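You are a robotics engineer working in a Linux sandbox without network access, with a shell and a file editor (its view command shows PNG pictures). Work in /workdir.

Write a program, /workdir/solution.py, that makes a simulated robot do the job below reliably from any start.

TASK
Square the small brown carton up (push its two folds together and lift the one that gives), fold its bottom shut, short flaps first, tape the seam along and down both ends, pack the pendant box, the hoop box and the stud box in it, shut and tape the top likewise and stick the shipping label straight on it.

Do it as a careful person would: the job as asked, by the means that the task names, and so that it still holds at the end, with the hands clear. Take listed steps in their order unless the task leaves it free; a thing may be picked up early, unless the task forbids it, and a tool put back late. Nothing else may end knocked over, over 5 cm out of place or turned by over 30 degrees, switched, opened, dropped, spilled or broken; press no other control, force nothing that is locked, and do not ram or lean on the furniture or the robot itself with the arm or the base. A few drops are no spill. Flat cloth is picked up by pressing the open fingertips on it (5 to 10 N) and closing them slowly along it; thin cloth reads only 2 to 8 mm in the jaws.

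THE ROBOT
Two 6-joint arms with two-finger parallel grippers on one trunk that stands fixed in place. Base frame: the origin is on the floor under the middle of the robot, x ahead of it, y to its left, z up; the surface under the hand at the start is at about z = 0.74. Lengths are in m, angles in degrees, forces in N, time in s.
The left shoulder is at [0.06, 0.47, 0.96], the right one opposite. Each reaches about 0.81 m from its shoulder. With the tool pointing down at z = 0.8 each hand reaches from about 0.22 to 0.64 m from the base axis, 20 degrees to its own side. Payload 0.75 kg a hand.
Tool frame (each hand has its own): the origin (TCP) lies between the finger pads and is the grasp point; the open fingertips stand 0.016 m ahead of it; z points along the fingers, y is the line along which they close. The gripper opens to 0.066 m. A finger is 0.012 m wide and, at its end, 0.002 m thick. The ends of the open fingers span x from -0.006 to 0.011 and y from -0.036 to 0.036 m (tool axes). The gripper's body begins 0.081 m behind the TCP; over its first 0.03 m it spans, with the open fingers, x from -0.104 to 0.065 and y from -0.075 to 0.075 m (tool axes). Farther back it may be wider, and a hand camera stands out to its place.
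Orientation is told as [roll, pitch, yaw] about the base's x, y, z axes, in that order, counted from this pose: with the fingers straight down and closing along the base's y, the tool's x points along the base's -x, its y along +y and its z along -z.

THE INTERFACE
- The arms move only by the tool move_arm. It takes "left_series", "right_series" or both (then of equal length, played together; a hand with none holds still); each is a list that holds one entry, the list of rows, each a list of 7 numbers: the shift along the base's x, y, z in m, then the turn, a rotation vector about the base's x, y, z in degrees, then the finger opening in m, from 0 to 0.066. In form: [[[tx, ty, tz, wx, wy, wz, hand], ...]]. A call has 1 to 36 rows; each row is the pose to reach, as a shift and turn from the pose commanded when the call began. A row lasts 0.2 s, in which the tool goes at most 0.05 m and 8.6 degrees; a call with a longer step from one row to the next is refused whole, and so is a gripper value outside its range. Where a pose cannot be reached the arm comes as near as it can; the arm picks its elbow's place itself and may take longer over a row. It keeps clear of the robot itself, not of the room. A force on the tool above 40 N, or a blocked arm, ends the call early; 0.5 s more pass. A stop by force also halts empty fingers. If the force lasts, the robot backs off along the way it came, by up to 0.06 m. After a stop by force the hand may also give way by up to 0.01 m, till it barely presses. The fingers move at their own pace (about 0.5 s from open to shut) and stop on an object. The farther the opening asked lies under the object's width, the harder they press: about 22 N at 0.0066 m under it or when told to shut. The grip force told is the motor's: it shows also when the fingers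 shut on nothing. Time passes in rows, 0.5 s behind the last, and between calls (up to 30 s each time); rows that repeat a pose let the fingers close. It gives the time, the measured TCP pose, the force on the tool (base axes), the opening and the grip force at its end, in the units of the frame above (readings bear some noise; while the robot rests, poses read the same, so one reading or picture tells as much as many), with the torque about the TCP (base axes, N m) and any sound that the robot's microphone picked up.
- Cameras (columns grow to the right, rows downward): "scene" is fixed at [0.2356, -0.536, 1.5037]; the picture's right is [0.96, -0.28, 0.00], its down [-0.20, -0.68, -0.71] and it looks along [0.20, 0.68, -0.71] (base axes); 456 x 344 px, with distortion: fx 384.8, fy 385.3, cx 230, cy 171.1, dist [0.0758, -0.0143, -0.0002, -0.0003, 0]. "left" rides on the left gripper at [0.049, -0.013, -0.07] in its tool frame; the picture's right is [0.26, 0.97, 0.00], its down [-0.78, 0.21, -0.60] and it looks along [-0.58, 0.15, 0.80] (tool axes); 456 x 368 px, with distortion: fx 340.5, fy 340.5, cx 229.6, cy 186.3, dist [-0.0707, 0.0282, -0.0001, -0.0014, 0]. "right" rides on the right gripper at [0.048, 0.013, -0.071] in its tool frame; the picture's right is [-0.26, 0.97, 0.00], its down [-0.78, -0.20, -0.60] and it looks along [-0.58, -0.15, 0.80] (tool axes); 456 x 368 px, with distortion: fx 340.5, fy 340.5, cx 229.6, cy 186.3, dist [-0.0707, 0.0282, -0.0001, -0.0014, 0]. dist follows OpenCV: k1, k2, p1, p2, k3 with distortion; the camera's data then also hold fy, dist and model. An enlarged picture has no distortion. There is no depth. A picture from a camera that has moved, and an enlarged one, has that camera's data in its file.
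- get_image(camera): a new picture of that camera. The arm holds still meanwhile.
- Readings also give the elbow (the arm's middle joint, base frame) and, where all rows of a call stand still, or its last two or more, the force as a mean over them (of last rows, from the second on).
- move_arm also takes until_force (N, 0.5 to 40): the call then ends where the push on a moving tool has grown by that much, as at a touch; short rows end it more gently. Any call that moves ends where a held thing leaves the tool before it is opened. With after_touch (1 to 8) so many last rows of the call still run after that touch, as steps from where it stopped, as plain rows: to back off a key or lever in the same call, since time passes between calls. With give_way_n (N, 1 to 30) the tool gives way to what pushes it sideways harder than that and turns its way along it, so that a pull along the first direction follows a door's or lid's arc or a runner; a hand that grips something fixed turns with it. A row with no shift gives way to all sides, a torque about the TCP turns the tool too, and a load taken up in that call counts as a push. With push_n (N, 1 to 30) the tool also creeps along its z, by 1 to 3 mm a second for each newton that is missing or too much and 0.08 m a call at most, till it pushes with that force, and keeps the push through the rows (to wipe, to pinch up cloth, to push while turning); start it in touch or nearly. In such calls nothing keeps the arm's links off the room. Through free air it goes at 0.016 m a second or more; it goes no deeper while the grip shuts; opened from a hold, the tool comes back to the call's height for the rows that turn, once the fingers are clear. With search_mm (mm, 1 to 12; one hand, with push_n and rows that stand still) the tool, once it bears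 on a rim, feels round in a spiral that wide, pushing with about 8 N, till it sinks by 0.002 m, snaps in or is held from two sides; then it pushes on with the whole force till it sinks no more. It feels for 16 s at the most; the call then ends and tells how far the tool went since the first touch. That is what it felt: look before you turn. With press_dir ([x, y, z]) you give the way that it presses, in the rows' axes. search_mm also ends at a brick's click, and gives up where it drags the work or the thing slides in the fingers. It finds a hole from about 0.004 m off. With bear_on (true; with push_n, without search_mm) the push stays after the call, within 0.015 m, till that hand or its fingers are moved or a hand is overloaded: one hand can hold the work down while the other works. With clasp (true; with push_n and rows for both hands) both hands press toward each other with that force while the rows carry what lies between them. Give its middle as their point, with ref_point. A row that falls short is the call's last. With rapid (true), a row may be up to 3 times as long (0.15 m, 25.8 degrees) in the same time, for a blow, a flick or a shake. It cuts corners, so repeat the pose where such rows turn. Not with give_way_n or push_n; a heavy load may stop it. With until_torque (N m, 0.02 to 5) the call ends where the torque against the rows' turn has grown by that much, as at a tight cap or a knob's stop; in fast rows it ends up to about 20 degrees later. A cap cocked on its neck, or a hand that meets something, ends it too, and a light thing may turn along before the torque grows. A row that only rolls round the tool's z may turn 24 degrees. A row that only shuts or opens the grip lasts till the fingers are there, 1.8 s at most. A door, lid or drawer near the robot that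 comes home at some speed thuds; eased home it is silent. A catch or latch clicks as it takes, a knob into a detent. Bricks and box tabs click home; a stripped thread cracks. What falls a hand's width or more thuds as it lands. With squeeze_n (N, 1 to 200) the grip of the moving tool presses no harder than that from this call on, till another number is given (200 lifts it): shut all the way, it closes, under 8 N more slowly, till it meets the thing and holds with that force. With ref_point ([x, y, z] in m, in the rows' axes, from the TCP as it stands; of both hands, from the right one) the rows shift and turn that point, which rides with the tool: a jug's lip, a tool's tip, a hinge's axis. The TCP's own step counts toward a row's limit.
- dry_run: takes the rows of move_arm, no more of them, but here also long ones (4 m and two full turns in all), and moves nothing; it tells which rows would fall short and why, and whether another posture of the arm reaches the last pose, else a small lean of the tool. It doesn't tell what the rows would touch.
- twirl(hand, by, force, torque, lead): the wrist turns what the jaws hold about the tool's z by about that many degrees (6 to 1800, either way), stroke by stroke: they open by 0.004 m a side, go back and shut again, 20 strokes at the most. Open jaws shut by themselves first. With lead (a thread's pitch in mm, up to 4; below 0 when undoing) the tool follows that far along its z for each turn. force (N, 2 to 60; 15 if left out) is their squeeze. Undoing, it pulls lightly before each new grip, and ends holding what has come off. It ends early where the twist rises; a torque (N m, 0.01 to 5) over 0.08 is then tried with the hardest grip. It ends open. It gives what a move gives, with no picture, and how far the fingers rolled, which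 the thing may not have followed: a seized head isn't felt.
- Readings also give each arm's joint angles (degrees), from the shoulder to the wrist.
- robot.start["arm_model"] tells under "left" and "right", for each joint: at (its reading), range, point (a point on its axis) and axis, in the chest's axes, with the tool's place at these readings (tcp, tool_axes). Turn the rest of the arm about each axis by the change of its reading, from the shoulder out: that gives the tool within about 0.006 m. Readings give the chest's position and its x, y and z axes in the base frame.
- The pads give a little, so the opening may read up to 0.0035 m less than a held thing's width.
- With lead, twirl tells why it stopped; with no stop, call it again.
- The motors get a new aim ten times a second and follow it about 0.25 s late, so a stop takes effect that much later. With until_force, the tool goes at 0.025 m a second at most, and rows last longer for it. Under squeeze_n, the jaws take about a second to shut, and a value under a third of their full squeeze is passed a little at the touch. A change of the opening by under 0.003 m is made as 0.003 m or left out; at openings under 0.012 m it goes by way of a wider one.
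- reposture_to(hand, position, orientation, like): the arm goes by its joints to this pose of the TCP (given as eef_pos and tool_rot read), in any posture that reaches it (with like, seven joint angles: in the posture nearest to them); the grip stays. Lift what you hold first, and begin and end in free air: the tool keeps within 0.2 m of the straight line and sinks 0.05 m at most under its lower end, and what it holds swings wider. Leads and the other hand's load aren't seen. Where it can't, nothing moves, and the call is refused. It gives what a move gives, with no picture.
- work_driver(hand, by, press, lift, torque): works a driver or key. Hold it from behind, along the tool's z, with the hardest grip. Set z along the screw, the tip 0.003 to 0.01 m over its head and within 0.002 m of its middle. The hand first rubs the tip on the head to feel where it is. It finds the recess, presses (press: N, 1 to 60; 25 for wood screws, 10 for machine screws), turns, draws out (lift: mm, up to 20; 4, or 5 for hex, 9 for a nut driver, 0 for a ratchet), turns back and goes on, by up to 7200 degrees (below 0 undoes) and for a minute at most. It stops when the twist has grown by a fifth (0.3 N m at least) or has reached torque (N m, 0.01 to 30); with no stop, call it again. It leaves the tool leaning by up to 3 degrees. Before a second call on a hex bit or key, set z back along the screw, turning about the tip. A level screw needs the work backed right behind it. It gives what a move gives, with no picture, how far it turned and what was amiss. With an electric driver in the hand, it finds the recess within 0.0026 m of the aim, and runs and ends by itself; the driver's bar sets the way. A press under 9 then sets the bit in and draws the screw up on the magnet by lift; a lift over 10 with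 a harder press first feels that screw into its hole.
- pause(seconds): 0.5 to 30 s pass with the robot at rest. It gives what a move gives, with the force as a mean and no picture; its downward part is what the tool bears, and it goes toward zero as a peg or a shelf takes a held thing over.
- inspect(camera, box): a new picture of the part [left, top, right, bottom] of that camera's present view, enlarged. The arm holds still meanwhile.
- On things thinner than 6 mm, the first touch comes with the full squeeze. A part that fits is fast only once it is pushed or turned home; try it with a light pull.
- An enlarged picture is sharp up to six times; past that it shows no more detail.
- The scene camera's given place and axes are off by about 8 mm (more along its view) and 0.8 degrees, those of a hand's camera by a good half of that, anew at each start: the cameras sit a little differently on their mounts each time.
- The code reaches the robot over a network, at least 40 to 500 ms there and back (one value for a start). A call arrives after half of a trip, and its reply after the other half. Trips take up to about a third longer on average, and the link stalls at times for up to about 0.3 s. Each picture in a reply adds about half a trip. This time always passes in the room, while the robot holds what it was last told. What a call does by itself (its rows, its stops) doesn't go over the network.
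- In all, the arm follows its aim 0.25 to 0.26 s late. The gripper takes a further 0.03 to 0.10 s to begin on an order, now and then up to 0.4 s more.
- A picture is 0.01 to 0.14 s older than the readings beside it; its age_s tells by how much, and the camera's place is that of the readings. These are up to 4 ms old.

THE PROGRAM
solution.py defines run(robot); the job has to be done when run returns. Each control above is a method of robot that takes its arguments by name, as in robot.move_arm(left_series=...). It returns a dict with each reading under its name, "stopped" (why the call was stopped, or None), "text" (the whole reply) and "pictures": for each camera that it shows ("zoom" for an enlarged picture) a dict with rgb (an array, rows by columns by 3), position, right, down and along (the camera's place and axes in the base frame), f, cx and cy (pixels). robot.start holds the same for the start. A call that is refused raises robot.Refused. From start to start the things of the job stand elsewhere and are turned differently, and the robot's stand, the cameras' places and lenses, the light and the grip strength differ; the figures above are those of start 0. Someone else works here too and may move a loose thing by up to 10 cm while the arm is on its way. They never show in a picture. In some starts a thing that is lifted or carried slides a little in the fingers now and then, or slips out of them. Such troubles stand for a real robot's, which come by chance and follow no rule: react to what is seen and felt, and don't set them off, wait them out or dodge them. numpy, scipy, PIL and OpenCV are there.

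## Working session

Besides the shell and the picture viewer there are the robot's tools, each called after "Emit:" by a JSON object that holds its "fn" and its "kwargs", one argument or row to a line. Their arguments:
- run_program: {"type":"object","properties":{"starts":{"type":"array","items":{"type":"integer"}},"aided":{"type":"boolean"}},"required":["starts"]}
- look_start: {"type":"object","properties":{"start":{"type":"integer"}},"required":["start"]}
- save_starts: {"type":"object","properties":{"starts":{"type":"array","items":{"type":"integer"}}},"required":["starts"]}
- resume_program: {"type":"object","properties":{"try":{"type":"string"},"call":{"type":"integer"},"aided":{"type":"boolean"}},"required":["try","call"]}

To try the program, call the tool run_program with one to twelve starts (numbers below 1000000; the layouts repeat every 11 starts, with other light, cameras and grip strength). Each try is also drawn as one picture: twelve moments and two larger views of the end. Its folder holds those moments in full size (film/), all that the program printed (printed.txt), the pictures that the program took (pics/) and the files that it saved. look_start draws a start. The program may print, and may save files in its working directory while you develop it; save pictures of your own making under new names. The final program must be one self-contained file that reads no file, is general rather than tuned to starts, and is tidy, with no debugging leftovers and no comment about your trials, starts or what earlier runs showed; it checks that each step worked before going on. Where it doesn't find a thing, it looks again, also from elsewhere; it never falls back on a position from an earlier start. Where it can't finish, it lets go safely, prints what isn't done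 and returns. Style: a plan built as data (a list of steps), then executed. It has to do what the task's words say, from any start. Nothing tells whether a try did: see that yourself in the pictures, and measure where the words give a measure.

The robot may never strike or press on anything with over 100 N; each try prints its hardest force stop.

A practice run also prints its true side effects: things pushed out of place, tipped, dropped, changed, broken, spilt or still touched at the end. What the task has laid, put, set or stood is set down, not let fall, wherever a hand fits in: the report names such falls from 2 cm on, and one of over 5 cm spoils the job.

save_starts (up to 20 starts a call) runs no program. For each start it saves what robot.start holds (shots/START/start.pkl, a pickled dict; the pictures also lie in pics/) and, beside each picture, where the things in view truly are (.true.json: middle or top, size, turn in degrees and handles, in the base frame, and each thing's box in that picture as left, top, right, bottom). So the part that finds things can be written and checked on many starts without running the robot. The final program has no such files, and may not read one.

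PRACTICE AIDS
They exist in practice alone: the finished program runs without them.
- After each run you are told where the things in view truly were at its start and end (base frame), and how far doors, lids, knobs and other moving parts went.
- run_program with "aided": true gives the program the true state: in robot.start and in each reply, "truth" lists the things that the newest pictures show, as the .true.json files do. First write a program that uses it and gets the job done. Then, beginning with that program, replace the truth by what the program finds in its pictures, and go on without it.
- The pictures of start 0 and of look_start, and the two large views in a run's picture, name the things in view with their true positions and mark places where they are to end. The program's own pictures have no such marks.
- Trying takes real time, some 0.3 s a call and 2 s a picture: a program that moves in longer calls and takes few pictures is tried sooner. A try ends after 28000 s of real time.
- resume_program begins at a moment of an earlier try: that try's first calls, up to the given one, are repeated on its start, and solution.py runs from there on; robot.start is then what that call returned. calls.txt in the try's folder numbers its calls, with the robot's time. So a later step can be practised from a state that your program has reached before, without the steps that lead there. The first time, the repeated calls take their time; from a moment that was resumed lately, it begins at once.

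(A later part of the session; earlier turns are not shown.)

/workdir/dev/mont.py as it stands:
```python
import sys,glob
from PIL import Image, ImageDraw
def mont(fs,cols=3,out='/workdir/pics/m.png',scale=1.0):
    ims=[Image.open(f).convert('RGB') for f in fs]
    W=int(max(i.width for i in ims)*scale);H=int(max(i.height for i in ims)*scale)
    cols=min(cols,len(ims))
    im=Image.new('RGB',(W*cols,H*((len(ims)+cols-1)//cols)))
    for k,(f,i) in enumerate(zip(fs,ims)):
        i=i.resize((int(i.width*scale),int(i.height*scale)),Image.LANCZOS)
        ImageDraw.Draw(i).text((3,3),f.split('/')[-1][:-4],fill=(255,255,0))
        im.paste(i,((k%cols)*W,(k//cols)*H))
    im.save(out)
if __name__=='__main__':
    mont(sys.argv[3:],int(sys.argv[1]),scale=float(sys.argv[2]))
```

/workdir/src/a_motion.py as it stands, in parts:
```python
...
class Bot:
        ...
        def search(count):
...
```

Emit:
{"fn": "resume_program", "kwargs": {
  "try": "110_start1003",
  "call": 768,
  "aided": true
}}

```text
start 1003: the program ran to its end; ended at 1156 s after 3 calls; force stops 0; side effects: order carton front top is still touched; tape gun is still touched; picture: runs/113_start1003/film.png
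truly, at the start (base frame, m): pendant box middle [0.477, -0.169, 0.757], turned 6.0 degrees; small brown carton inside top [0.413, 0.228, 0.819], turned -64.0 degrees; hoop box middle [0.354, 0.016, 0.757], turned -90.0 degrees; stud box middle [0.539, -0.058, 0.757], turned -76.0 degrees; shipping label middle [0.619, -0.081, 0.815], turned -91.0 degrees; small brown carton left top flap middle [0.51, 0.303, 0.748], turned to 0.0 degrees (shut 90.0, open 0.0); small brown carton left wall middle [0.438, 0.268, 0.748], turned to 2.0 degrees (shut 90.0, open 0.0); small brown carton front top flap middle [0.524, 0.282, 0.742], turned to -0.0 degrees (shut 90.0, open 0.0); red tape gun middle [0.504, 0.504, 0.769], turned 10.0 degrees; small brown carton left bottom flap middle [0.366, 0.233, 0.748], turned to 0.0 degrees (shut 90.0, open 0.0); small brown carton front bottom flap middle [0.373, 0.209, 0.742], turned to -0.0 degrees (shut 90.0, open 0.0); small brown carton back top flap middle [0.589, 0.147, 0.751], turned to 0.0 degrees (shut 90.0, open 0.0); small brown carton back wall middle [0.514, 0.11, 0.751], turned to 178.0 degrees (shut 90.0, open 0.0); small brown carton back bottom flap middle [0.438, 0.074, 0.751], turned to 0.0 degrees (shut 90.0, open 0.0); label feeder middle [0.657, -0.082, 0.777], turned -91.0 degrees; leaflet middle [0.854, 0.301, 0.873], turned -95.0 degrees
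truly, at the end (base frame, m): small brown carton middle [0.491, 0.098, 0.787], turned -102.0 degrees; shipping label middle [0.619, -0.081, 0.815], turned -91.0 degrees; small brown carton right top flap middle [0.402, 0.051, 0.829], turned to 90.0 degrees (shut 90.0, open 0.0); small brown carton front top flap middle [0.453, 0.106, 0.833], turned to 90.3 degrees (shut 90.0, open 0.0); small brown carton back top flap middle [0.378, 0.122, 0.833], turned to 89.8 degrees (shut 90.0, open 0.0); red tape gun middle [0.448, 0.253, 0.957], turned -107.0 degrees; small brown carton right wall middle [0.394, 0.014, 0.787], turned to 89.8 degrees (shut 90.0, open 0.0); small brown carton left top flap middle [0.429, 0.176, 0.829], turned to 90.0 degrees (shut 90.0, open 0.0); small brown carton back wall middle [0.34, 0.13, 0.787], turned to 90.2 degrees (shut 90.0, open 0.0); small brown carton left wall middle [0.437, 0.213, 0.787], turned to 89.8 degrees (shut 90.0, open 0.0); label feeder middle [0.657, -0.082, 0.777], turned -91.0 degrees; leaflet middle [0.854, 0.301, 0.873], turned -95.0 degrees; black fan pendant middle [0.605, -0.315, 0.77], turned -90.0 degrees
truly, parts that move: small brown carton left top flap turns from 90 (shut) to 0 (open) degrees: 0 at the start, 0 to 95.8 on the way, 90 at the end; small brown carton left wall turns from 90 (shut) to 0 (open) degrees: 2 at the start, 2 to 135 on the way, 89.8 at the end; small brown carton front top flap turns from 90 (shut) to 0 (open) degrees: -0 at the start, -0.9 to 90.3 on the way, 90.3 at the end; small brown carton left bottom flap turns from 90 (shut) to 0 (open) degrees: 0 at the start, 0 to 96 on the way, 89.7 at the end; small brown carton front bottom flap turns from 90 (shut) to 0 (open)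 degrees: -0 at the start, -0.2 to 90.3 on the way, 90 at the end; small brown carton back top flap turns from 90 (shut) to 0 (open) degrees: 0 at the start, -1.6 to 90.3 on the way, 89.8 at the end; small brown carton back wall turns from 90 (shut) to 0 (open) degrees: 178 at the start, 45 to 178 on the way, 90.2 at the end; small brown carton back bottom flap turns from 90 (shut) to 0 (open) degrees: 0 at the start, 0 to 90.3 on the way, 90 at the end
time_s: 1154.9
left_eef_pos: [0.461, 0.2937, 0.9916]
left_tool_rot: [-41.6, -27.7, 11.1]
left_ft_force: [4.2, 8.3, -8.3]
left_ft_torque: [1.32, -0.15, -0.25]
left_gripper_width: 0.0229
left_grip_force: 32.9
left_joint angles: [11.0, -2.4, 0.0, 119.8, 56.2, 35.7, -28.2]
right_gripper_width: 0.0
right_grip_force: 25.3
{'name': 'red tape gun', 'centre': [0.448, 0.253, 0.957], 'yaw': -107.0, 'tilt': 87, 'handles': [[0.465, 0.313, 1.029]]}
```

```bash
cd /workdir; python3 - <<'E'
import re,glob
for f in sorted(glob.glob('/workdir/runs/1[01]*/log.txt')):
    L=open(f).read().split('\n'); out=[]
    for i,l in enumerate(L):
        if 'heard' in l and 'snap' in l:
            g=lambda r:next((re.search(r'\[(.*?)\] F.*roller \[(.*?)\].* th (-?\d+)',L[j]) for j in r if j<len(L) and 'roller' in L[j]),None)
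            a,b=g(range(i,i-5,-1)),g(range(i,i+5))
            if a and b: out.append(f"{l.split('heard:')[1].strip()} z{a[2].split()[2]}/{a[3]} > u{b[2].split()[0]} z{b[2].split()[2]}/{b[3]}")
    if out: print(f[14:27],*out,sep=' | ')
E
python3 dev/mont.py 2 1.3 runs/113_start1003/pics/*{zoom,left}.png
```

```text
108_start56/l | snap z-36/46 > u-109 z-35/38 | snap z-34/55 > u-117 z-33/43
108_start57/l | snap, rip z21/13 > u87 z11/12 | snap z-37/45 > u-112 z-36/36 | snap z-34/43 > u-118 z-32/36
108_start59/l | snap z-32/45 > u-114 z-31/37
108_start63/l | snap z12/17 > u-11 z12/20 | snap z-36/46 > u-104 z-36/38 | snap, rip z-44/5 > u118 z-48/3 | snap, rip z-48/3 > u117 z-17/3 | snap z-35/43 > u-112 z-35/36
109_start66/l | snap z-41/44 > u-112 z-39/36 | snap z-34/46 > u-107 z-33/39
109_start69/l | snap, rip, rip z12/19 > u-88 z12/29 | rip, snap z-42/53 > u-118 z-38/42 | snap, rip, snap, rip z-46/64 > u-117 z-40/53 | snap z-35/43 > u-118 z-33/35
109_start71/l | snap z-37/44 > u-107 z-35/37 | rip, snap, rip z-24/63 > u-112 z-48/63 | snap, rip z-48/63 > u-110 z-43/53 | rip, snap z-43/53 > u-111 z-40/42
109_start72/l | snap z-38/44 > u-113 z-37/36 | rip, snap z-40/53 > u-113 z-36/43
109_start75/l | snap z-40/43 > u-112 z-39/35
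109_start76/l | snap z-41/43 > u-113 z-39/36 | snap, rip, snap, rip, rip z-47/63 > u-117 z-39/53 | snap z-34/42 > u-120 z-33/35
111_start1002 | snap z-39/44 > u-113 z-38/36 | snap z-32/43 > u-119 z-31/36
111_start1003 | snap z-35/44 > u-110 z-32/37 | snap z-38/54 > u-113 z-34/44
```

View /workdir/pics/m.png

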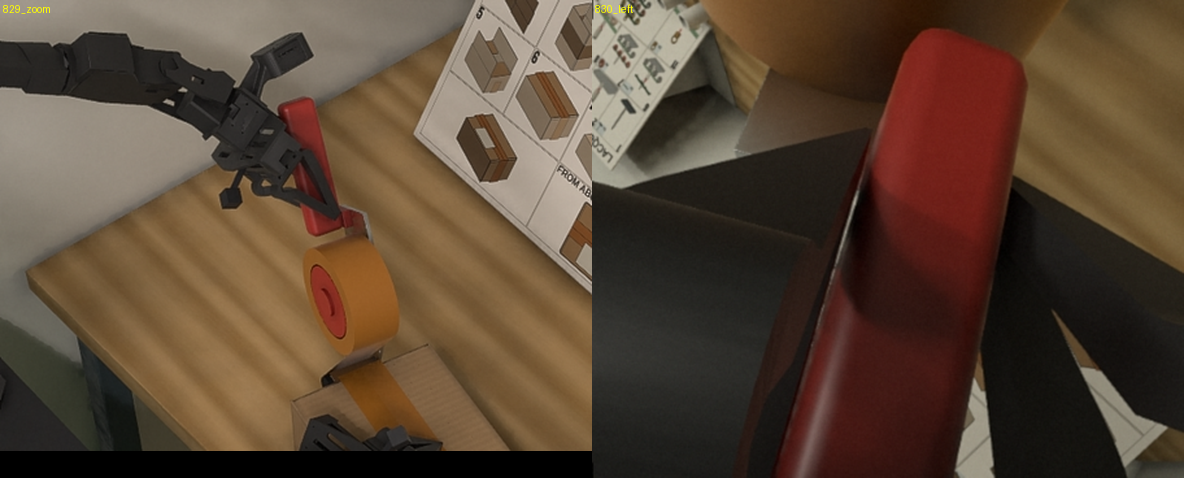

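```bash
cd /workdir; python3 dev/dig.py 109/69 'snap' 12 24 | cut -c1-112; echo; python3 dev/dig.py 109/76 'snap, rip, snap' 8 8 | cut -c1-112
```

```text
415 [.116 -.052 8. 6.3 ] F [-7. 9. -10.] roller [116 13 -42] err [-19 -2 -3] [-1 6 1] th 3 axis u,z [-1 -1]
417 [.116 -.006 8. 6.3 ] F [-1. -6. -5.] roller [105 15 6] err [-12 -3 -7] [-1 5 -1] th 6 axis u,z [0 -1]
419 [.1 .022 10. ] F [8. -15. 3.] roller [102 3 29] err [-2 1 -4] [0 1 -1] th 11 axis u,z [1 0]
421 [.088 .022 12. ] F [8. -14. 2.] roller [87 9 29] err [-1 -2 -4] [-1 0 1] th 12 axis u,z [0 -1]
423 [.083 .02 12. ] F [7. -14. 2.] roller [82 9 28] err [0 -2 -5] [-1 0 -1] th 12 axis u,z [1 -1]
425 [.083 .012 12. . 10. ] F [2. -1. 6.] roller [77 0 13] err [0 -1 -5] [0 0 -1] th 11 axis u,z [1 1]
427 [.075 .012 14. . 10. ] F [6. -10. 3.] roller [69 0 11] err [-1 0 -5] [0 0 -1] th 12 axis u,z [1 1]
== 16 ('start_tape',) done: call 428 t 598 rss 164
431 [.04 .012 18. . 10. ] F [5. -9. 2.] roller [29 0 11] err [0 -1 -5] [0 0 -1] th 15 axis u,z [1 1]
433 [-.01 .012 24. . 10. ] F [5. -7. 2.] roller [-26 2 12] err [2 -1 -6] [0 0 -2] th 19 axis u,z [2 1]
# 434 heard: snap, rip, rip
435 [-.07 .012 38. . 10. ] F [6. -4. 3.] roller [-88 2 12] err [2 -2 -6] [0 0 -1] th 29 axis u,z [-1 0]
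f37 carton sr q.64 [.401 .118] [-101, 89, 90, 90, 93, 90] err [-1, -2, 1, 0, 0, 0, 3, 0] 1s
fold 2: 90 true 90
fold 3: 88 true 90
== 17 ('run_tape',) done: call 444 t 618 rss 164
446 [-.122 -.003 63. ] F [-2. -2. -1.] roller [-137 8 -7] err [7 2 -2] [1 0 0] th 60 axis u,z [0 1]
448 [-.13 -.008 63. ] F [-1. -2. -2.] roller [-145 1 -13] err [7 3 -2] [2 0 0] th 60 axis u,z [0 2]
450 [-.116 -.008 63. -3. ] F [. 1. -1.] roller [-118 -3 -9] err [7 1 -2] [2 0 0] th 64 axis u,z [-1 2]
452 [-.116 -.008 63. -7.5 ] F [3. 5. -1.] roller [-117 -5 -17] err [14 -2 10] [2 -5 -1] th 64 axis u,z [-1 3]
454 [-.116 -.041 63. -7.5 ] F [2. 5. -.] roller [-117 -5 -49] err [14 -2 10] [2 -5 -1] th 64 axis u,z [-1 3]
456 [-.116 -.041 50. -7.5 ] F [1. 5. -9.] roller [-118 -5 -42] err [17 -1 8] [2 -5 -2] th 53 axis u,z [0 3]
458 [-.116 -.041 38. -7.5 ] F [3. 4. -10.] roller [-118 -7 -38] err [21 1 7] [2 -6 -1] th 42 axis u,z [0 3]
== 18 ('end_tape',) done: call 463 t 644 rss 164
f38 tape g sl q.65 [.486 .524] [16] err [0, 1, 0] 1s
== 19 ('lay_gun',) done: call 475 t 662 rss 164
f39 carton s q.63 [.403 .117] [-101, 90, 90, 90, 90, 89] err [0, -2, 0, 0, 0, 0, 0, -1] 0s
f40 carton slr q.62 [.371 .09 ] [-94, 90, 3, -1, 0, 1] err [0, 1, 1, 0, 3, -1, 0, 1] 1s
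== 20 ('turn_over',) done: call 498 t 700 rss 164
f41 carton slr q.65 [.371 .09 ] [-94, 90, 3, -2, 1, 2] err [0, 1, 0, 0, 3, -2, 0, 2] 1s
f42 carton slr q.60 [.368 -.019] [-91, 90, 0, 0, 1, 1] err [1, -1, 0, 0, 0, 0, 1, 1] 1s
== 21 ('place_for_packing',) done: call 519 t 720 rss 168

1018 [-.13 -.008 63. ] F [1. -2. -.] roller [-135 -8 -11] err [0 9 -5] [1 1 2] th 62 axis u,z [-2 1]
1020 [-.116 -.008 63. -3. ] F [2. 3. .] roller [-117 -11 -11] err [2 8 -1] [0 -1 2] th 64 axis u,z [-4 1]
1022 [-.13 -.008 63. ] F [-1. -1. -11.] roller [-139 0 -12] err [2 7 -2] [1 0 1] th 61 axis u,z [-2 1]
1024 [-.116 -.008 63. -3. ] F [1. 4. -.] roller [-116 -4 -11] err [2 6 -1] [1 -1 2] th 64 axis u,z [-3 1]
1026 [-.116 -.008 63. -7.5 ] F [-4. 5. -.] roller [-117 -4 -20] err [12 4 12] [1 -5 1] th 63 axis u,z [-3 2]
1028 [-.116 -.033 63. -7.5 ] F [2. 6. -1.] roller [-117 -6 -47] err [12 5 13] [2 -6 0] th 63 axis u,z [-2 3]
# 1029 heard: snap, rip, snap, rip, rip
1030 [-.116 -.033 50. -7.5 ] F [7. 7. -9.] roller [-117 -7 -39] err [14 4 11] [1 -6 0] th 53 axis u,z [-2 3]
1032 [-.116 -.033 38. -7.5 ] F [2. 7. -11.] roller [-118 -5 -34] err [17 3 9] [1 -6 0] th 42 axis u,z [0 3]
# 1033 heard: snap
1034 [-.116 -.033 30. -7.5 ] F [-. 9. -8.] roller [-120 -6 -33] err [18 6 7] [2 -7 0] th 35 axis u,z [0 3]
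== 38 ('end_tape',) done: call 1040 t 1511 rss 258
f80 tape g sl q.80 [.393 .527] [17] err [1, 1, 1] 1s
== 39 ('lay_gun',) done: call 1052 t 1530 rss 258
f81 carton slr q.56 [.39 .113] [-102, 91, 90, 90, 90, 89] err [-1, 1, 0, 0, 0, 0, 0, -1] 1s
```

```bash
cd /workdir; ls; wc -l src/*; cat src/i_tape.py
```

```text
dev
pics
runs
shots
solution.py
src
start0
     5 src/0_head.txt
   446 src/a_motion.py
   213 src/b_sight.py
   151 src/c_fit.py
   253 src/d_things.py
   226 src/e_job.py
    65 src/f_boxes.py
   137 src/g_erect.py
   147 src/g_fold.py
   111 src/h_move.py
   216 src/i_tape.py
    61 src/j_pack.py
   124 src/k_label.py
    51 src/y_plan.py
  2206 total


# ---------------------------------------------------------------- taping

PINCH = HANDLE + [0.01, 0, -0.013]      # where the fingertips hold the gun
NOSE = np.array([0.12, -0.06, -0.027])  # the corner on which it pivots as it is lifted
HANG = 50                               # it turns in the fingers till its handle rests on the gripper, at this lean
GUN_GRIPS = list(itertools.product((12, 6, 18), (0, 6, -6, 12, -12)))     # the hand's lean and swing
GRIP_STIFFNESS = 0.14                   # N m for each degree that the gun bends in the fingers
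RADIUS = 0.0125                         # of the roller
DRIFT = 0.008                           # it moves so far toward the robot as the soft arm presses it on
WALL = HALF_LONG + CARD + RADIUS
GUN_BALLS = np.array([(0, 0, 0, .06), (.06, -.04, 0, .032), (.105, -.057, -.014, .019), (.105, -.057, .014, .019),
                      *[(x, -.027, 0, .018) for x in (-.08, -.11, -.14, -.172)]])


class Taping(Folding):
    tape_runs = False       # from the carton to the gun
    gun_home = None         # where the gun lay at first, and how it was taken up there

    def gun_route(self, values, lean, swing):
        """From above the handle, to the grip, and up with the gun."""
        flat, axes = spin(values[2] + swing), tilt(values[2] + swing, lean, 180)
        nose = at_height(values, GUN_LEVEL) + spin(values[2]) @ PINCH + flat @ (NOSE - PINCH)
        arch = [by_tip(nose + flat @ pitch(rise) @ (PINCH - NOSE), axes) for rise in np.linspace(0, HANG - lean, 4)]
        return [(arch[0][0] + 0.06 * UP, axes, 0.05), *arch, (arch[-1][0] + 0.03 * UP, axes)]

    def holds_gun(self):
        return 0.015 < self.left.width < 0.03

    def take_gun(self):
        bot, left = self.bot, self.left
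        self.park(self.right)
        _, poses = self.approach(self.gun, lambda _, *grip: self.gun_route(self.gun.values, *grip),
                                 [(left, *grip) for grip in GUN_GRIPS], ['table'])
        bot.fly(left, (poses[1][0] + 0.03 * UP,), step=0.015)
        bot.settle({left: left.p})
        bot.go(left, poses[1], step=0.008)
        bot.grip(left, 0, squeeze_n=12)
        bot.go(left, *poses[2:], step=0.012)
        bot.grip(left, 0, squeeze_n=200)
        self.gun_home = self.gun_home or (self.gun.values, poses, left.q)
        left.taken = self.gun_home[1:]
        if not self.holds_gun():
            raise Failed('the tape gun is not in the hand')
        del bot.blocks['tape gun']
        self.hold_gun(PINCH - TIP * tilt(0, HANG, 180)[:, 2], tilt(0, HANG, 180))

    def hold_gun(self, place, axes):
        """Notes the pose of the tool in the axes of the gun."""
        self.gun_grip, self.left.load = (place, axes), np.c_[(GUN_BALLS[:, :3] - place) @ axes, GUN_BALLS[:, 3]]

    def held_gun(self):
        """The hub and the axes of the gun in the hand."""
        axes = self.left.rot @ self.gun_grip[1].T
        return self.left.pos - axes @ self.gun_grip[0], axes

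    def sight_gun(self, view, spread):
        """Sees how the gun sits in the fingers. The spread is that of its shift and turn about the grip."""
        left, (hub, axes) = self.left, self.held_gun()

        def pose(values):
            turned = axes @ turn(values[3:])
            return hub + axes @ (PINCH + values[:3]) - turned @ PINCH, turned

        def shape(values):
            return placed(GUN, *pose(values))

        guesses = np.vstack([np.zeros(6), *[1.4 * sense * np.diag(spread)[[0, 2, 4]] for sense in (1, -1)]])
        fits = [fit([view], shape, fit([view], shape, guess, spread), spread) for guess in guesses]
        hub, axes = pose(max(fits, key=lambda values: agreement([view], shape(values)) - norm(values / spread) / 100))
        self.hold_gun((left.pos - hub) @ axes, axes.T @ left.rot)

    def roller(self):
        """Where the roller is: along the seam, across it and above the top."""
        hub, axes = self.held_gun()
        return (hub + axes @ ROLLER - self.on_carton(0, 0, 1.5 * CARD)) @ self.carton.axes

    def at_roller(self, u, z, lean, inward=0.0, down=0.0):
        """The pose that has the roller so far along the seam and above the top, the handle leaning ahead (more, where the arm
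        would else be stretched), and the roller pushing toward the left and down with those forces."""
        along = self.carton.axes[:, 0]
        roller, force = self.on_carton(u, self.aside, z + 1.5 * CARD), -inward * along - down * UP
        for more in range(0, 21, 2):
            axes = frame(-self.carton.axes[:, 1], sin(lean + more) * along - cos(lean + more) * UP)
            axes = axes @ spin(np.cross(axes @ (ROLLER - PINCH), force) @ axes[:, 2] / GRIP_STIFFNESS)
            pose = self.left.pressing((roller + axes @ (self.gun_grip[0] - ROLLER), axes @ self.gun_grip[1]), force, roller)
            if any(q[2] > 36 for q in self.left.postures(*pose)):
                break
        return pose

    @property
    def tab(self):
        """How far the tape goes down the ends: on the top seam, till it meets that of the bottom."""
        return 0.052 if self.carton.legs else 0.044

    def raise_gun(self):
        """Brings the gun upright to the carton's right end."""
        self.aside = 0
        self.bot.travel(self.left, [self.at_roller(0.14, 0, 10), self.at_roller(0.135, -self.tab, 8)], ['carton'])
        self.sight_gun(self.eyes.look(self.left), [0.008, 0.002, 0.002, 3, 5, 4])
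        self.sight_gun(self.eyes.zoom(self.held_gun()[0], 0.16), [0.003, 0.002, 0.005, 2, 2, 1])
        self.bot.fly(self.left, self.at_roller(0.15, 0.04, 10), step=0.015)

    def press_top(self, u, stops):
        """The right finger comes down on the top through stops (across, up and lean) and bears on it beside the seam."""
        bot, right = self.bot, self.right

        def route(hand, swing):
            return [flank(self.on_carton(u, n, z), self.carton.values[2] + 90 + swing, lean, 0) for n, z, lean in (*stops, (0.018, 0.006, 66))]

        poses = route(*self.choose(route, [(right, swing) for swing in range(10, 41, 5)], ['carton']) or (right, 40))
        for force in (14, 11, 8):
            bot.travel(right, poses, ['carton'])
            bot.fly(right, poses[1], step=0.015)
            bot.settle({right: right.p})
            try:
                bot.go(right, *poses[2:-1], right.pressing(poses[-1], -force * UP, self.on_carton(u, 0.018, 0.006)), step=0.008, swing=3)
                break
            except Failed:
                self.let_top_go()
        self.watch(90, 90, (90, 25, 90), (90, 25, 90))

    def hold_top(self):
        """A finger lies across both long flaps and holds them shut and the carton in its place."""
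        for reach in (0, 0.006, 0.01):
            self.find(self.carton, ())
            self.press_top(-0.01, [(0.03, 0.09, 66), (0.053 + reach, 0.074, 63), (0.053 + reach, 0.06, 63),
                                   (0.034 + reach, 0.04, 68), (0.024, 0.02, 70), (0.02, 0.012, 68)])
            if self.carton.folds[2:].min() > 60:
                return
            self.let_top_go()
            self.carton.values[6:] = 50, 35
        raise Failed('the long flaps do not stay under the finger')

    def let_top_go(self):
        right, axes = self.right, self.right.rot
        self.bot.go(right, (right.pos + 0.012 * UP, axes),
                    (right.pos + 0.06 * UP - 0.06 * self.carton.axes[:, 1], tilt(heading(axes[:, 2]), 56, 180)), step=0.012, swing=3)

    def roll(self, *stops):
        try:
            self.bot.go(self.left, *[self.at_roller(*stop) for stop in stops], step=0.007, swing=2.5)
        except Failed as trouble:
            print(f'roll: {trouble}')
        if not self.holds_gun():
            self.tape_runs = False
            raise Failed('the tape gun has slipped out of the hand')

    def steer(self, across=0.002, gain=0.7):
        """Aims the next moves back at the seam."""
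        self.aside = np.clip(self.aside - gain * (self.roller()[1] - across), -0.025, 0.025)

    def tape_wall(self, end, lean, start, stop, force):
        """Rolls over an end wall in line with the seam, and again harder unless the tape is heard to come off its roll."""
        for more, across in ((0, 0.002), (1.5, 0.007), (1.5, -0.004), (3, 0.002)):
            for _ in range(3):
                self.roll((end * 0.13, start, lean))
                self.bot.heard = ''
                self.roll((end * WALL, start, lean, end * 3))
                if self.bot.heard or abs(self.roller()[1] - across) < 0.004:
                    break
                self.steer(across, 1)
            self.roll((end * WALL, start, lean, end * (force + more)))
            self.roll((end * WALL, stop, lean, end * (force + more)))
            if 'rip' in self.bot.heard:
                return force + more
            self.roll((end * 0.135, stop, lean))
        raise Failed('the tape does not stick to the wall')

    def start_tape(self):
        """Sticks the tape's end on the right wall and rolls up over the edge."""
        self.bot.fly(self.left, self.at_roller(0.15, 0, 10), self.at_roller(0.135, -self.tab, 8), step=0.01)
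        self.steer()
        self.tape_wall(1, 8, -self.tab, -0.006, 6.3)
        self.tape_runs = True
        self.roll((0.112, 0.012, 9, 2), (0.1, 0.022, 10))
        for u, z in ((0.088, 0.022), (0.083, 0.02)):
            self.steer(DRIFT, 0.8)
            self.roll((u, z, 12))
        self.roll((0.083, RADIUS, 12, 0, 10))
        self.roll((0.075, RADIUS, 14, 0, 10))

    def run_tape(self):
        """Rolls along the seam, and the right hand takes hold again behind the gun."""
        self.let_top_go()
        for u, lean in ((0.04, 18), (-0.01, 24), (-0.07, 38)):
            self.steer(gain=0.5)
            self.roll((u, RADIUS, lean, 0, 10))
        self.press_top(0.025, [(0, 0.06, 66), (0.018, 0.025, 66)])

    def end_tape(self):
        """Rolls over the left edge and down the wall, and tilts the blade into the tape."""
        self.steer()
        self.roll((-0.078, RADIUS, 50, 0, 7), (-0.09, RADIUS, 58, 0, 5), (-0.11, 0.003, 61), (-0.122, -0.003, 63))
        self.steer()
        force = self.tape_wall(-1, 63, -0.008, 0.011 - self.tab, 7.5)
        for lean in (50, 38, 30, 24):
            if not self.bot.heard.endswith('snap'):
                self.roll((-WALL, 0.011 - self.tab, lean, -force))
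        if not self.bot.heard.endswith('snap'):
            raise Failed('the tape is not cut')
        self.tape_runs = False
        self.bot.fly(self.left, self.at_roller(-0.15, -0.03, 42), self.at_roller(-0.19, 0.03, 42), step=0.012)
        self.let_top_go()
        self.park(self.right)

    def lay_gun(self):
        """Lays the gun down where it was, nose first."""
        if not self.left.taken:
            self.take_gun()
        self.put_back(self.left)
        self.park()
        self.find(self.gun)
        if np.any(abs(self.gun.values - self.gun_home[0]) > [0.03, 0.03, 20]):
            raise Failed('the tape gun does not lie where it was')
```

```bash
cd /workdir; cat src/0_head.txt src/a_motion.py
```

```text
"""Sets a flat carton up, tapes its bottom, packs three boxes in it, tapes its top and labels it.

The hand cameras first look at the table from many sides, which tells the errors of the joints and the cameras.
Things are found by fitting their edges to the pictures. PLAN, at the end, lists the steps of the job.
"""
import contextlib
import copy
import functools
import itertools
import re

import cv2
import numpy as np
from scipy.optimize import least_squares
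from scipy.sparse import coo_matrix
from scipy.sparse.csgraph import connected_components
from scipy.spatial.transform import Rotation

# ---------------------------------------------------------------- geometry

TABLE = 0.74
X, Y, UP = np.eye(3)
DOWN = np.diag([-1.0, 1.0, -1.0])   # the tool's axes with the fingers straight down
OPEN = 0.066                        # widest opening of the fingers
TIP = 0.016                         # the fingertips stand this far ahead of the TCP


class Failed(Exception):
    """A step did not work out."""


def turn(vector):
    return Rotation.from_rotvec(np.radians(vector)).as_matrix()


def turn_of(matrix):
    return np.degrees(Rotation.from_matrix(matrix).as_rotvec())


def spin(angle):
    c, s = cos(angle), sin(angle)
    return np.array([[c, -s, 0], [s, c, 0], [0, 0, 1]])


def pitch(angle):
    c, s = cos(angle), sin(angle)
    return np.array([[c, 0, s], [0, 1, 0], [-s, 0, c]])


def cos(angle):
    return np.cos(np.radians(angle))


def sin(angle):
    return np.sin(np.radians(angle))


def atan(y, x):
    return np.degrees(np.arctan2(y, x))


def wrap(angle, period=360):
    return (angle + period / 2) % period - period / 2


def norm(vector):
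    return np.linalg.norm(vector, axis=-1)


def unit(vector):
    return np.asarray(vector, float) / norm(vector)[..., None]


def heading(vector):
    return atan(vector[1], vector[0])


def toward(angle):
    return np.array([cos(angle), sin(angle), 0])


def at_height(point, z):
    return np.array([point[0], point[1], z])


def arc(angle, along, radius):
    """The point at that angle above a level direction."""
    return radius * (cos(angle) * along + sin(angle) * UP)


def frame(z, x):
    z = unit(z)
    x = unit(x - z * (x @ z))
    return np.column_stack([x, np.cross(z, x), z])


def tilt(course, lean, roll=0):
    """The tool leaning from straight down to point along a course; roll 0 has the camera below."""
    return spin(course) @ pitch(-lean) @ DOWN @ spin(roll)


def by_tip(tip, axes, opening=None):
    """The pose that puts the fingertips at a place."""
    return tip - TIP * axes[:, 2], axes, opening


# ---------------------------------------------------------------- arms

JOINTS = [0, 1, 3, 4, 5, 6]                         # the readings that belong to real joints
UPPER_ARM, FOREARM, WRIST = (0.0596, 0.3), 0.3, 0.1997
LAG = np.array([.25, .68, .55, .22, .18, .35])      # degrees that friction holds each joint back
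STIFFNESS = np.array([55, 300, 265, 48, 48, 10])  # N m for each radian
# Balls that fill the hand, in the tool's axes: x, y, z and radius. The first six move with the fingers.
GRIPPER = np.array([(0, 0, .008, .008), (0, 0, .008, .008), (.004, -.002, -.022, .012), (.004, .002, -.022, .012),
                    (.008, -.007, -.052, .015), (.008, .007, -.052, .015), (0, -.057, -.095, .02), (0, .057, -.095, .02),
                    (0, 0, -.1, .035), (.046, 0, -.082, .022), (-.095, 0, -.118, .026), (-.055, 0, -.135, .022),
                    (0, 0, -.15, .036), (0, 0, -.2, .04)])
NOTHING = np.zeros((0, 4))


class Hand:
    """One arm. p, R, w and q are what is wanted of it, pos and rot where it truly is."""

    def __init__(self, bot, side):
        self.bot, self.side = bot, side
        self.sign = 1 if side == 'left' else -1
        model = bot.last['arm_model'][side]
        self.shoulder = np.add(model['point'][1], bot.last['chest position'])
        self.limits = np.array(model['range'])[JOINTS] + [2, -2]
        self.offset = np.zeros(6)       # true joint angles less their readings
        self.sag = np.zeros(6)          # readings less the command, at rest
        self.way = np.zeros(6)          # the sense in which each joint last turned
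        self.load = NOTHING             # balls that fill what the hand holds
        self.taken = None               # the poses by which it took up a box or the gun, and its joint angles at the last
        self.w = float(np.clip(self.width, 0, OPEN))
        self.halt()

    def reading(self, name):
        return np.array(self.bot.last[f'{self.side}_{name}'])

    @property
    def width(self):
        return self.reading('gripper_width')

    @property
    def force(self):
        return self.reading('ft_force')

    @property
    def q_read(self):
        return self.reading('joint angles')[JOINTS]

    @property
    def pose_read(self):
        return self.reading('eef_pos'), Rotation.from_euler('xyz', self.reading('tool_rot'), True).as_matrix() @ DOWN

    @property
    def pos(self):
        return self.pose_read[0] + self.fk(self.q_read + self.offset)[0] - self.fk(self.q_read)[0]

    @property
    def rot(self):
        return self.fk(self.q_read + self.offset)[1]

    @property
    def lag(self):
        return self.pos - self.p

    def chain(self, q):
        base = spin(-self.sign * q[0])
        elbow = self.shoulder + base @ pitch(q[1]) @ [UPPER_ARM[0], 0, UPPER_ARM[1]]
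        fore = base @ pitch(q[1] + q[2])
        return elbow, elbow + FOREARM * fore[:, 2], fore @ spin(-self.sign * q[3]) @ pitch(q[4]) @ spin(-self.sign * q[5])

    def fk(self, q):
        _, wrist, axes = self.chain(q)
        return wrist + WRIST * axes[:, 2], axes

    def postures(self, p, axes):
        """The joint angles that reach a pose."""
        d = p - WRIST * axes[:, 2] - self.shoulder
        upper, kink = np.hypot(*UPPER_ARM), atan(*UPPER_ARM)
        c = (d @ d - upper ** 2 - FOREARM ** 2) / (2 * upper * FOREARM)
        if not -0.88 < c < 0.995:
            return []
        bend = np.degrees(np.arccos(c))
        lift = atan(np.hypot(d[0], d[1]), d[2]) - atan(FOREARM * sin(bend), upper + FOREARM * c) - kink
        m = (spin(heading(d)) @ pitch(lift + bend + kink)).T @ axes
        a, b, g = atan(m[1, 2], m[0, 2]), atan(np.hypot(m[0, 2], m[1, 2]), m[2, 2]), atan(m[2, 1], -m[2, 0])
        both = [np.array([-self.sign * heading(d), lift, bend + kink,
                          wrap(k - self.sign * a), s * b, wrap(k - self.sign * g)]) for k, s in ((0, 1), (180, -1))]
        return [q for q in both if np.all((q > self.limits[:, 0]) & (q < self.limits[:, 1]))]

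    def follow(self, q, poses):
        """The joint angles along a path, as far as the arm gets without a change of posture."""
        path = []
        for pose in poses:
            near = [s for s in self.postures(pose[0], pose[1]) if abs(s - q).max() < 50]
            if not near:
                break
            q = near[0]
            path.append(q)
        return path

    def pressing(self, pose, force, point):
        """The pose to aim at, so that the soft arm stands at a pose and pushes with a force at a point."""
        q = min(self.postures(*pose[:2]), key=lambda q: abs(q - self.q).max(), default=None)
        if q is None:
            return pose
        lever = (point - pose[0]) @ pose[1]
        moved = np.array([p + axes @ lever for p, axes in map(self.fk, q + np.degrees(np.eye(6) / 1000))])
        return (*self.fk(q + np.degrees(1000 * (moved - point) @ force / STIFFNESS)), *pose[2:])

    def balls(self, q):
        """Balls that fill the forearm, the hand and its load: their middles for each row of joint angles, and radii."""
        q = np.atleast_2d(q) * [-self.sign, 1, 1, -self.sign, 1, -self.sign]
        upper, fore = (Rotation.from_euler('ZY', np.c_[q[:, 0], bend], True) for bend in (q[:, 1], q[:, 1] + q[:, 2]))
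        elbow = self.shoulder + upper.apply([UPPER_ARM[0], 0, UPPER_ARM[1]])
        arm = elbow[:, None] + fore.apply(UP)[:, None] * np.linspace(0, FOREARM, 7)[:, None]
        held = np.vstack([GRIPPER, self.load]) + [0, 0, WRIST, 0]
        held[:6, 1] += np.tile([-0.5, 0.5], 3) * self.width
        axes = (fore * Rotation.from_euler('ZYZ', q[:, 3:], True)).as_matrix()
        hand = arm[:, -1:] + held[:, :3] @ axes.transpose(0, 2, 1)
        return np.concatenate([hand, arm[:, :-1]], 1), np.r_[held[:, 3], [0.035] * 6]

    def halt(self):
        """Takes the place where the arm stands for its command."""
        self.command, self.way = self.pose_read, np.zeros(6)
        self.p, self.R, self.q = self.pos, self.rot, self.q_read + self.offset

    def aim(self, q, way):
        return q - self.offset + LAG * way - self.sag

    def trim(self):
        """At rest in free air, what is left between the wanted and the reached angles is sag."""
        if abs(self.q[4]) > 8:
            self.sag = np.clip(self.sag + self.q_read + self.offset - self.q, -4, 4)


def densify(start, poses, step, swing):
    """Fills in rows between poses for one or both hands; None keeps the value before."""
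    now, rows = list(start), []
    for k in range(max(map(len, poses))):
        goals = [[a if b is None else b for a, b in itertools.zip_longest(c, track[min(k, len(track) - 1)])]
                 for c, track in zip(now, poses)]
        turns = [turn_of(g[1] @ c[1].T) for c, g in zip(now, goals)]
        n = max(max(norm(g[0] - c[0]) / step, norm(t) / swing) for c, g, t in zip(now, goals, turns))
        n = max(1, int(np.ceil(n - 1e-6)))
        for f in np.arange(1, n + 1) / n:
            rows.append([(c[0] + (g[0] - c[0]) * f, turn(t * f) @ c[1], c[2] + (g[2] - c[2]) * f)
                         for c, g, t in zip(now, goals, turns)])
        now = goals
    return list(zip(*rows))


class Block:
    """One or more upright boxes that the arms keep clear of."""

    def __init__(self, centre, size, top, yaw=0):
        self.centre, self.half, self.top, self.axes = np.atleast_2d(centre)[:, :2], np.array(size) / 2, top, spin(yaw)[:2, :2]

    def distance(self, points):
        beside = abs((points[..., None, :2] - self.centre) @ self.axes) - self.half
        return np.maximum(beside.max(-1), points[..., 2:] - self.top).min(-1)


class Bot:
    """Moves the two arms in true coordinates."""

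    def __init__(self, robot):
        self.robot, self.last, self.heard = robot, robot.start, ''
        self.left, self.right = self.hands = Hand(self, 'left'), Hand(self, 'right')
        self.blocks = {'table': Block((1, 0), (1.7, 3), TABLE), 'stand': Block((0, 0), (0.356, 1.3), 0.833)}

    def call(self, name, **arguments):
        try:
            reply = getattr(self.robot, name)(**arguments)
        except self.robot.Refused as refusal:
            raise Failed(f'{name} is refused: {refusal}') from None
        if 'left_eef_pos' in reply:
            self.last = reply
        self.heard += ' '.join(re.findall(r'heard: (.*)', reply['text']))
        return reply

    def play(self, tracks, step=0.035, swing=6.5, free=False, **options):
        """Takes one or both hands through poses (place, axes, opening)."""
        hands = list(tracks)
        dense = densify([(h.p, h.R, h.w) for h in hands], [tracks[h] for h in hands], step, swing)
        rows = {h: self.rows(h, poses) for h, poses in zip(hands, dense)}
        for first in range(0, len(dense[0]), 36):
            part = {h: rows[h][first:first + 36] for h in hands}
            series = {f'{h.side}_series': [[[*map(float, p - h.command[0]), *map(float, turn_of(R @ h.command[1].T)),
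                                             float(np.clip(pose[2], 0, OPEN))] for (p, R), pose, *_ in part[h]]]
                      for h in hands}
            reply = self.call('move_arm', **series, **options)
            for h in hands:
                h.command, (h.p, h.R, h.w), h.q, h.way = part[h][-1]
            if reply['stopped'] or any('out of reach' in key for key in reply):
                row = re.search(r'row (\d+)', reply['stopped'] or '')
                for h in hands:
                    h.w = part[h][min(int(row[1]), len(part[h])) - 1 if row else -1][1][2]
                    h.halt()
                raise Failed(reply['stopped'] or 'a hand falls short of its aim')
        if free:
            for h in hands:
                h.trim()

    @staticmethod
    def rows(hand, poses):
        path = hand.follow(hand.q, poses)
        if len(path) < len(poses):
            raise Failed(f'the {hand.side} hand cannot reach {np.round(poses[len(path)][0], 3)}')
        rows, last, way, (p, axes) = [], hand.q, hand.way, hand.command
        for pose, q in zip(poses, path):
            way, last = np.clip(way + (q - last) / 0.06, -1, 1), q
            goal = hand.fk(hand.aim(q, way))
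            shift, swing = goal[0] - p, turn_of(goal[1] @ axes.T)
            p = p + shift * min(1, 0.049 / (norm(shift) + 1e-9))
            axes = turn(swing * min(1, 8.4 / (norm(swing) + 1e-9))) @ axes
            rows.append(((p, axes), pose, q, way))
        return rows

    def go(self, hand, *poses, **options):
        self.play({hand: poses}, **options)

    def fly(self, hand, *poses, **options):
        self.play({hand: poses}, free=True, **options)

    def shift(self, hand, vector, **options):
        self.go(hand, (hand.p + vector,), **options)

    def grip(self, hand, opening, **options):
        self.go(hand, (None, None, opening), **options)

    def settle(self, goals, most=0.02):
        """Aims beyond the goals till the hands are truly there."""
        for _ in range(3):
            if max(norm(h.pos - goal) for h, goal in goals.items()) > 0.0015:
                self.play({h: [(goal + np.clip(h.p - h.pos, -most, most),)] for h, goal in goals.items()})

    def track(self, hand, poses, most=0.015, **options):
        """Goes from pose to pose, making up at each for what the hand fell short at the one before."""
        lead = np.zeros(3)
        for p, *rest in poses:
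            self.go(hand, (p + lead, *rest), **options)
            lead = np.clip(lead - 0.8 * (hand.pos - p), -most, most)

    def clearance(self, hand, q, ignore=()):
        """For each row of joint angles, the distance from the things round the arm."""
        middles, radii = hand.balls(q)
        return np.min([block.distance(middles) - radii for name, block in self.blocks.items() if name not in ignore], (0, 2))

    def apart(self, hand, q):
        """For each row of joint angles, the distance from the other arm."""
        other = self.hands[hand is self.left]
        (middles, radii), (others, their_radii) = hand.balls(q), other.balls(other.q)
        return (norm(middles[:, :, None] - others) - radii[:, None] - their_radii).min((1, 2))

    def posture_for(self, hand, poses, ignore=(), margin=0.008):
        """Joint angles at the first pose from which the arm can go through all poses, or None."""
        dense = densify([(poses[0][0], poses[0][1], 0)], [poses], 0.03, 8)[0]
        best = None, -np.inf
        for q in hand.postures(*poses[0][:2]):
            path = np.array(hand.follow(q, dense))
            if len(path) == len(dense) and self.clearance(hand, path, ignore).min() > margin:
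                room = (np.minimum(path - hand.limits[:, 0], hand.limits[:, 1] - path) * [2, 2, 2, 1, 1, 1]).min()
                score = min(room, 20) + min(abs(path[:, 4]).min(), 15) - abs(q - hand.q).sum() / 40
                if room > 5 and path[:, 2].min() > 30 and score > best[1]:
                    best = q, score
        return best[0]

    def travel(self, hand, poses, ignore=(), margin=0.008):
        """Brings the hand through free air to the first of the poses, in a posture that suits them all."""
        goal = self.posture_for(hand, poses, ignore, margin)
        if goal is None:
            raise Failed(f'the {hand.side} hand has no posture for {np.round(poses[0][0], 3)}')
        if len(poses[0]) > 2 and poses[0][2] is not None and abs(poses[0][2] - hand.w) > 0.002:
            self.grip(hand, poses[0][2])
        self.move_joints(hand, goal)

    def move_joints(self, hand, goal):
        """Goes by the joints, and by way of other postures where the direct way is not free.
        A hand with a load keeps it ahead of the robot and keeps pointing downward."""
        def room(q):
            middles = hand.balls(q)[0]
            rooms = [self.clearance(hand, q), self.apart(hand, q) - 0.01]
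            if len(hand.load):
                rooms += [middles[:, 13, 2] - middles[:, 12, 2] + 0.015, middles[:, len(GRIPPER):-6, 0].min(1) - 0.16]
            return np.min(rooms, 0)

        def score(corners):
            path = np.vstack([np.linspace(a, b, int(abs(b - a).max() / 4) + 2) for a, b in zip(corners, corners[1:])])
            near_ends = [left + abs(path - end).max(1) / 1500 for left, end in zip(at_ends, corners[[0, -1]])]
            short = (room(path) - np.min(near_ends, 0).clip(max=0.03)).min()
            return min(short, 0) - abs(np.diff(corners, axis=0) * [1, 1, 1, 0.4, 0.6, 0.3]).sum() / 40000, short

        def search(count):
            line = corners = np.linspace(hand.q, goal, count + 2)
            result = score(line)
            for number in range(900):
                trial = (line if number < 150 else corners).copy()
                trial[1:-1] += chance.normal(0, 1, (count, 6)) * [20, 20, 20, 30, 25, 30] * chance.choice([0.15, 0.4, 1.2])
                trial[1:-1] = np.clip(trial[1:-1], [max(best[[0, -1], 0].min() - 30, -60), -42, 30, -167, -97, -167],
                                      [min(best[[0, -1], 0].max() + 30, 110), best[[0, -1], 1].max() + 8, 150, 167, 100, 167])
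                result, corners = max((result, corners), (score(trial), trial), key=lambda pair: pair[0])
                if number > 300 and result[1] >= 0:
                    break
            return result, corners

        at_ends, chance = room([hand.q, goal]) - 0.004, np.random.default_rng(0)
        best = np.array([hand.q, goal])
        result = score(best)
        for attempt in range(14):
            if result[1] >= -0.001 * attempt:
                break
            result, best = max((result, best), search(2 + attempt % 2), key=lambda pair: pair[0])
        if result[1] < -0.018:
            raise Failed(f'the {hand.side} arm finds no free way')
        for a, b in zip(best, best[1:]):
            for q in np.linspace(a, b, int(abs(b - a).max() / 70) + 2)[1:]:
                self.hop(hand, q)
        hand.trim()

    def hop(self, hand, q):
        way = np.clip(hand.way + (q - hand.q) / 0.06, -1, 1)
        aim = np.clip(hand.aim(q, way), *hand.limits.T)
        p, axes = hand.fk(aim)
        try:
            self.call('reposture_to', hand=hand.side, position=p.tolist(), like=np.insert(aim, 2, 0).tolist(),
                      orientation=Rotation.from_matrix(axes @ DOWN).as_euler('xyz', True).tolist())
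        except Failed:
            if abs(q - hand.q).max() < 12:
                raise
            self.hop(hand, (hand.q + q) / 2)
            return self.hop(hand, q)
        if self.last['stopped']:
            hand.halt()
            raise Failed(self.last['stopped'])
        hand.command, hand.q, hand.way = (p, axes), q, way
        hand.p, hand.R = hand.fk(q)

    def touch(self, hand, direction, distance):
        """Steps along a direction till something stands in the way."""
        push = -hand.force @ direction
        for _ in range(int(distance / 0.003)):
            before = hand.pos
            self.shift(hand, 0.003 * direction)
            push, earlier = -hand.force @ direction, push
            if (hand.pos - before) @ direction < 0.0006 and push > earlier + 3:
                return True
        return False
```

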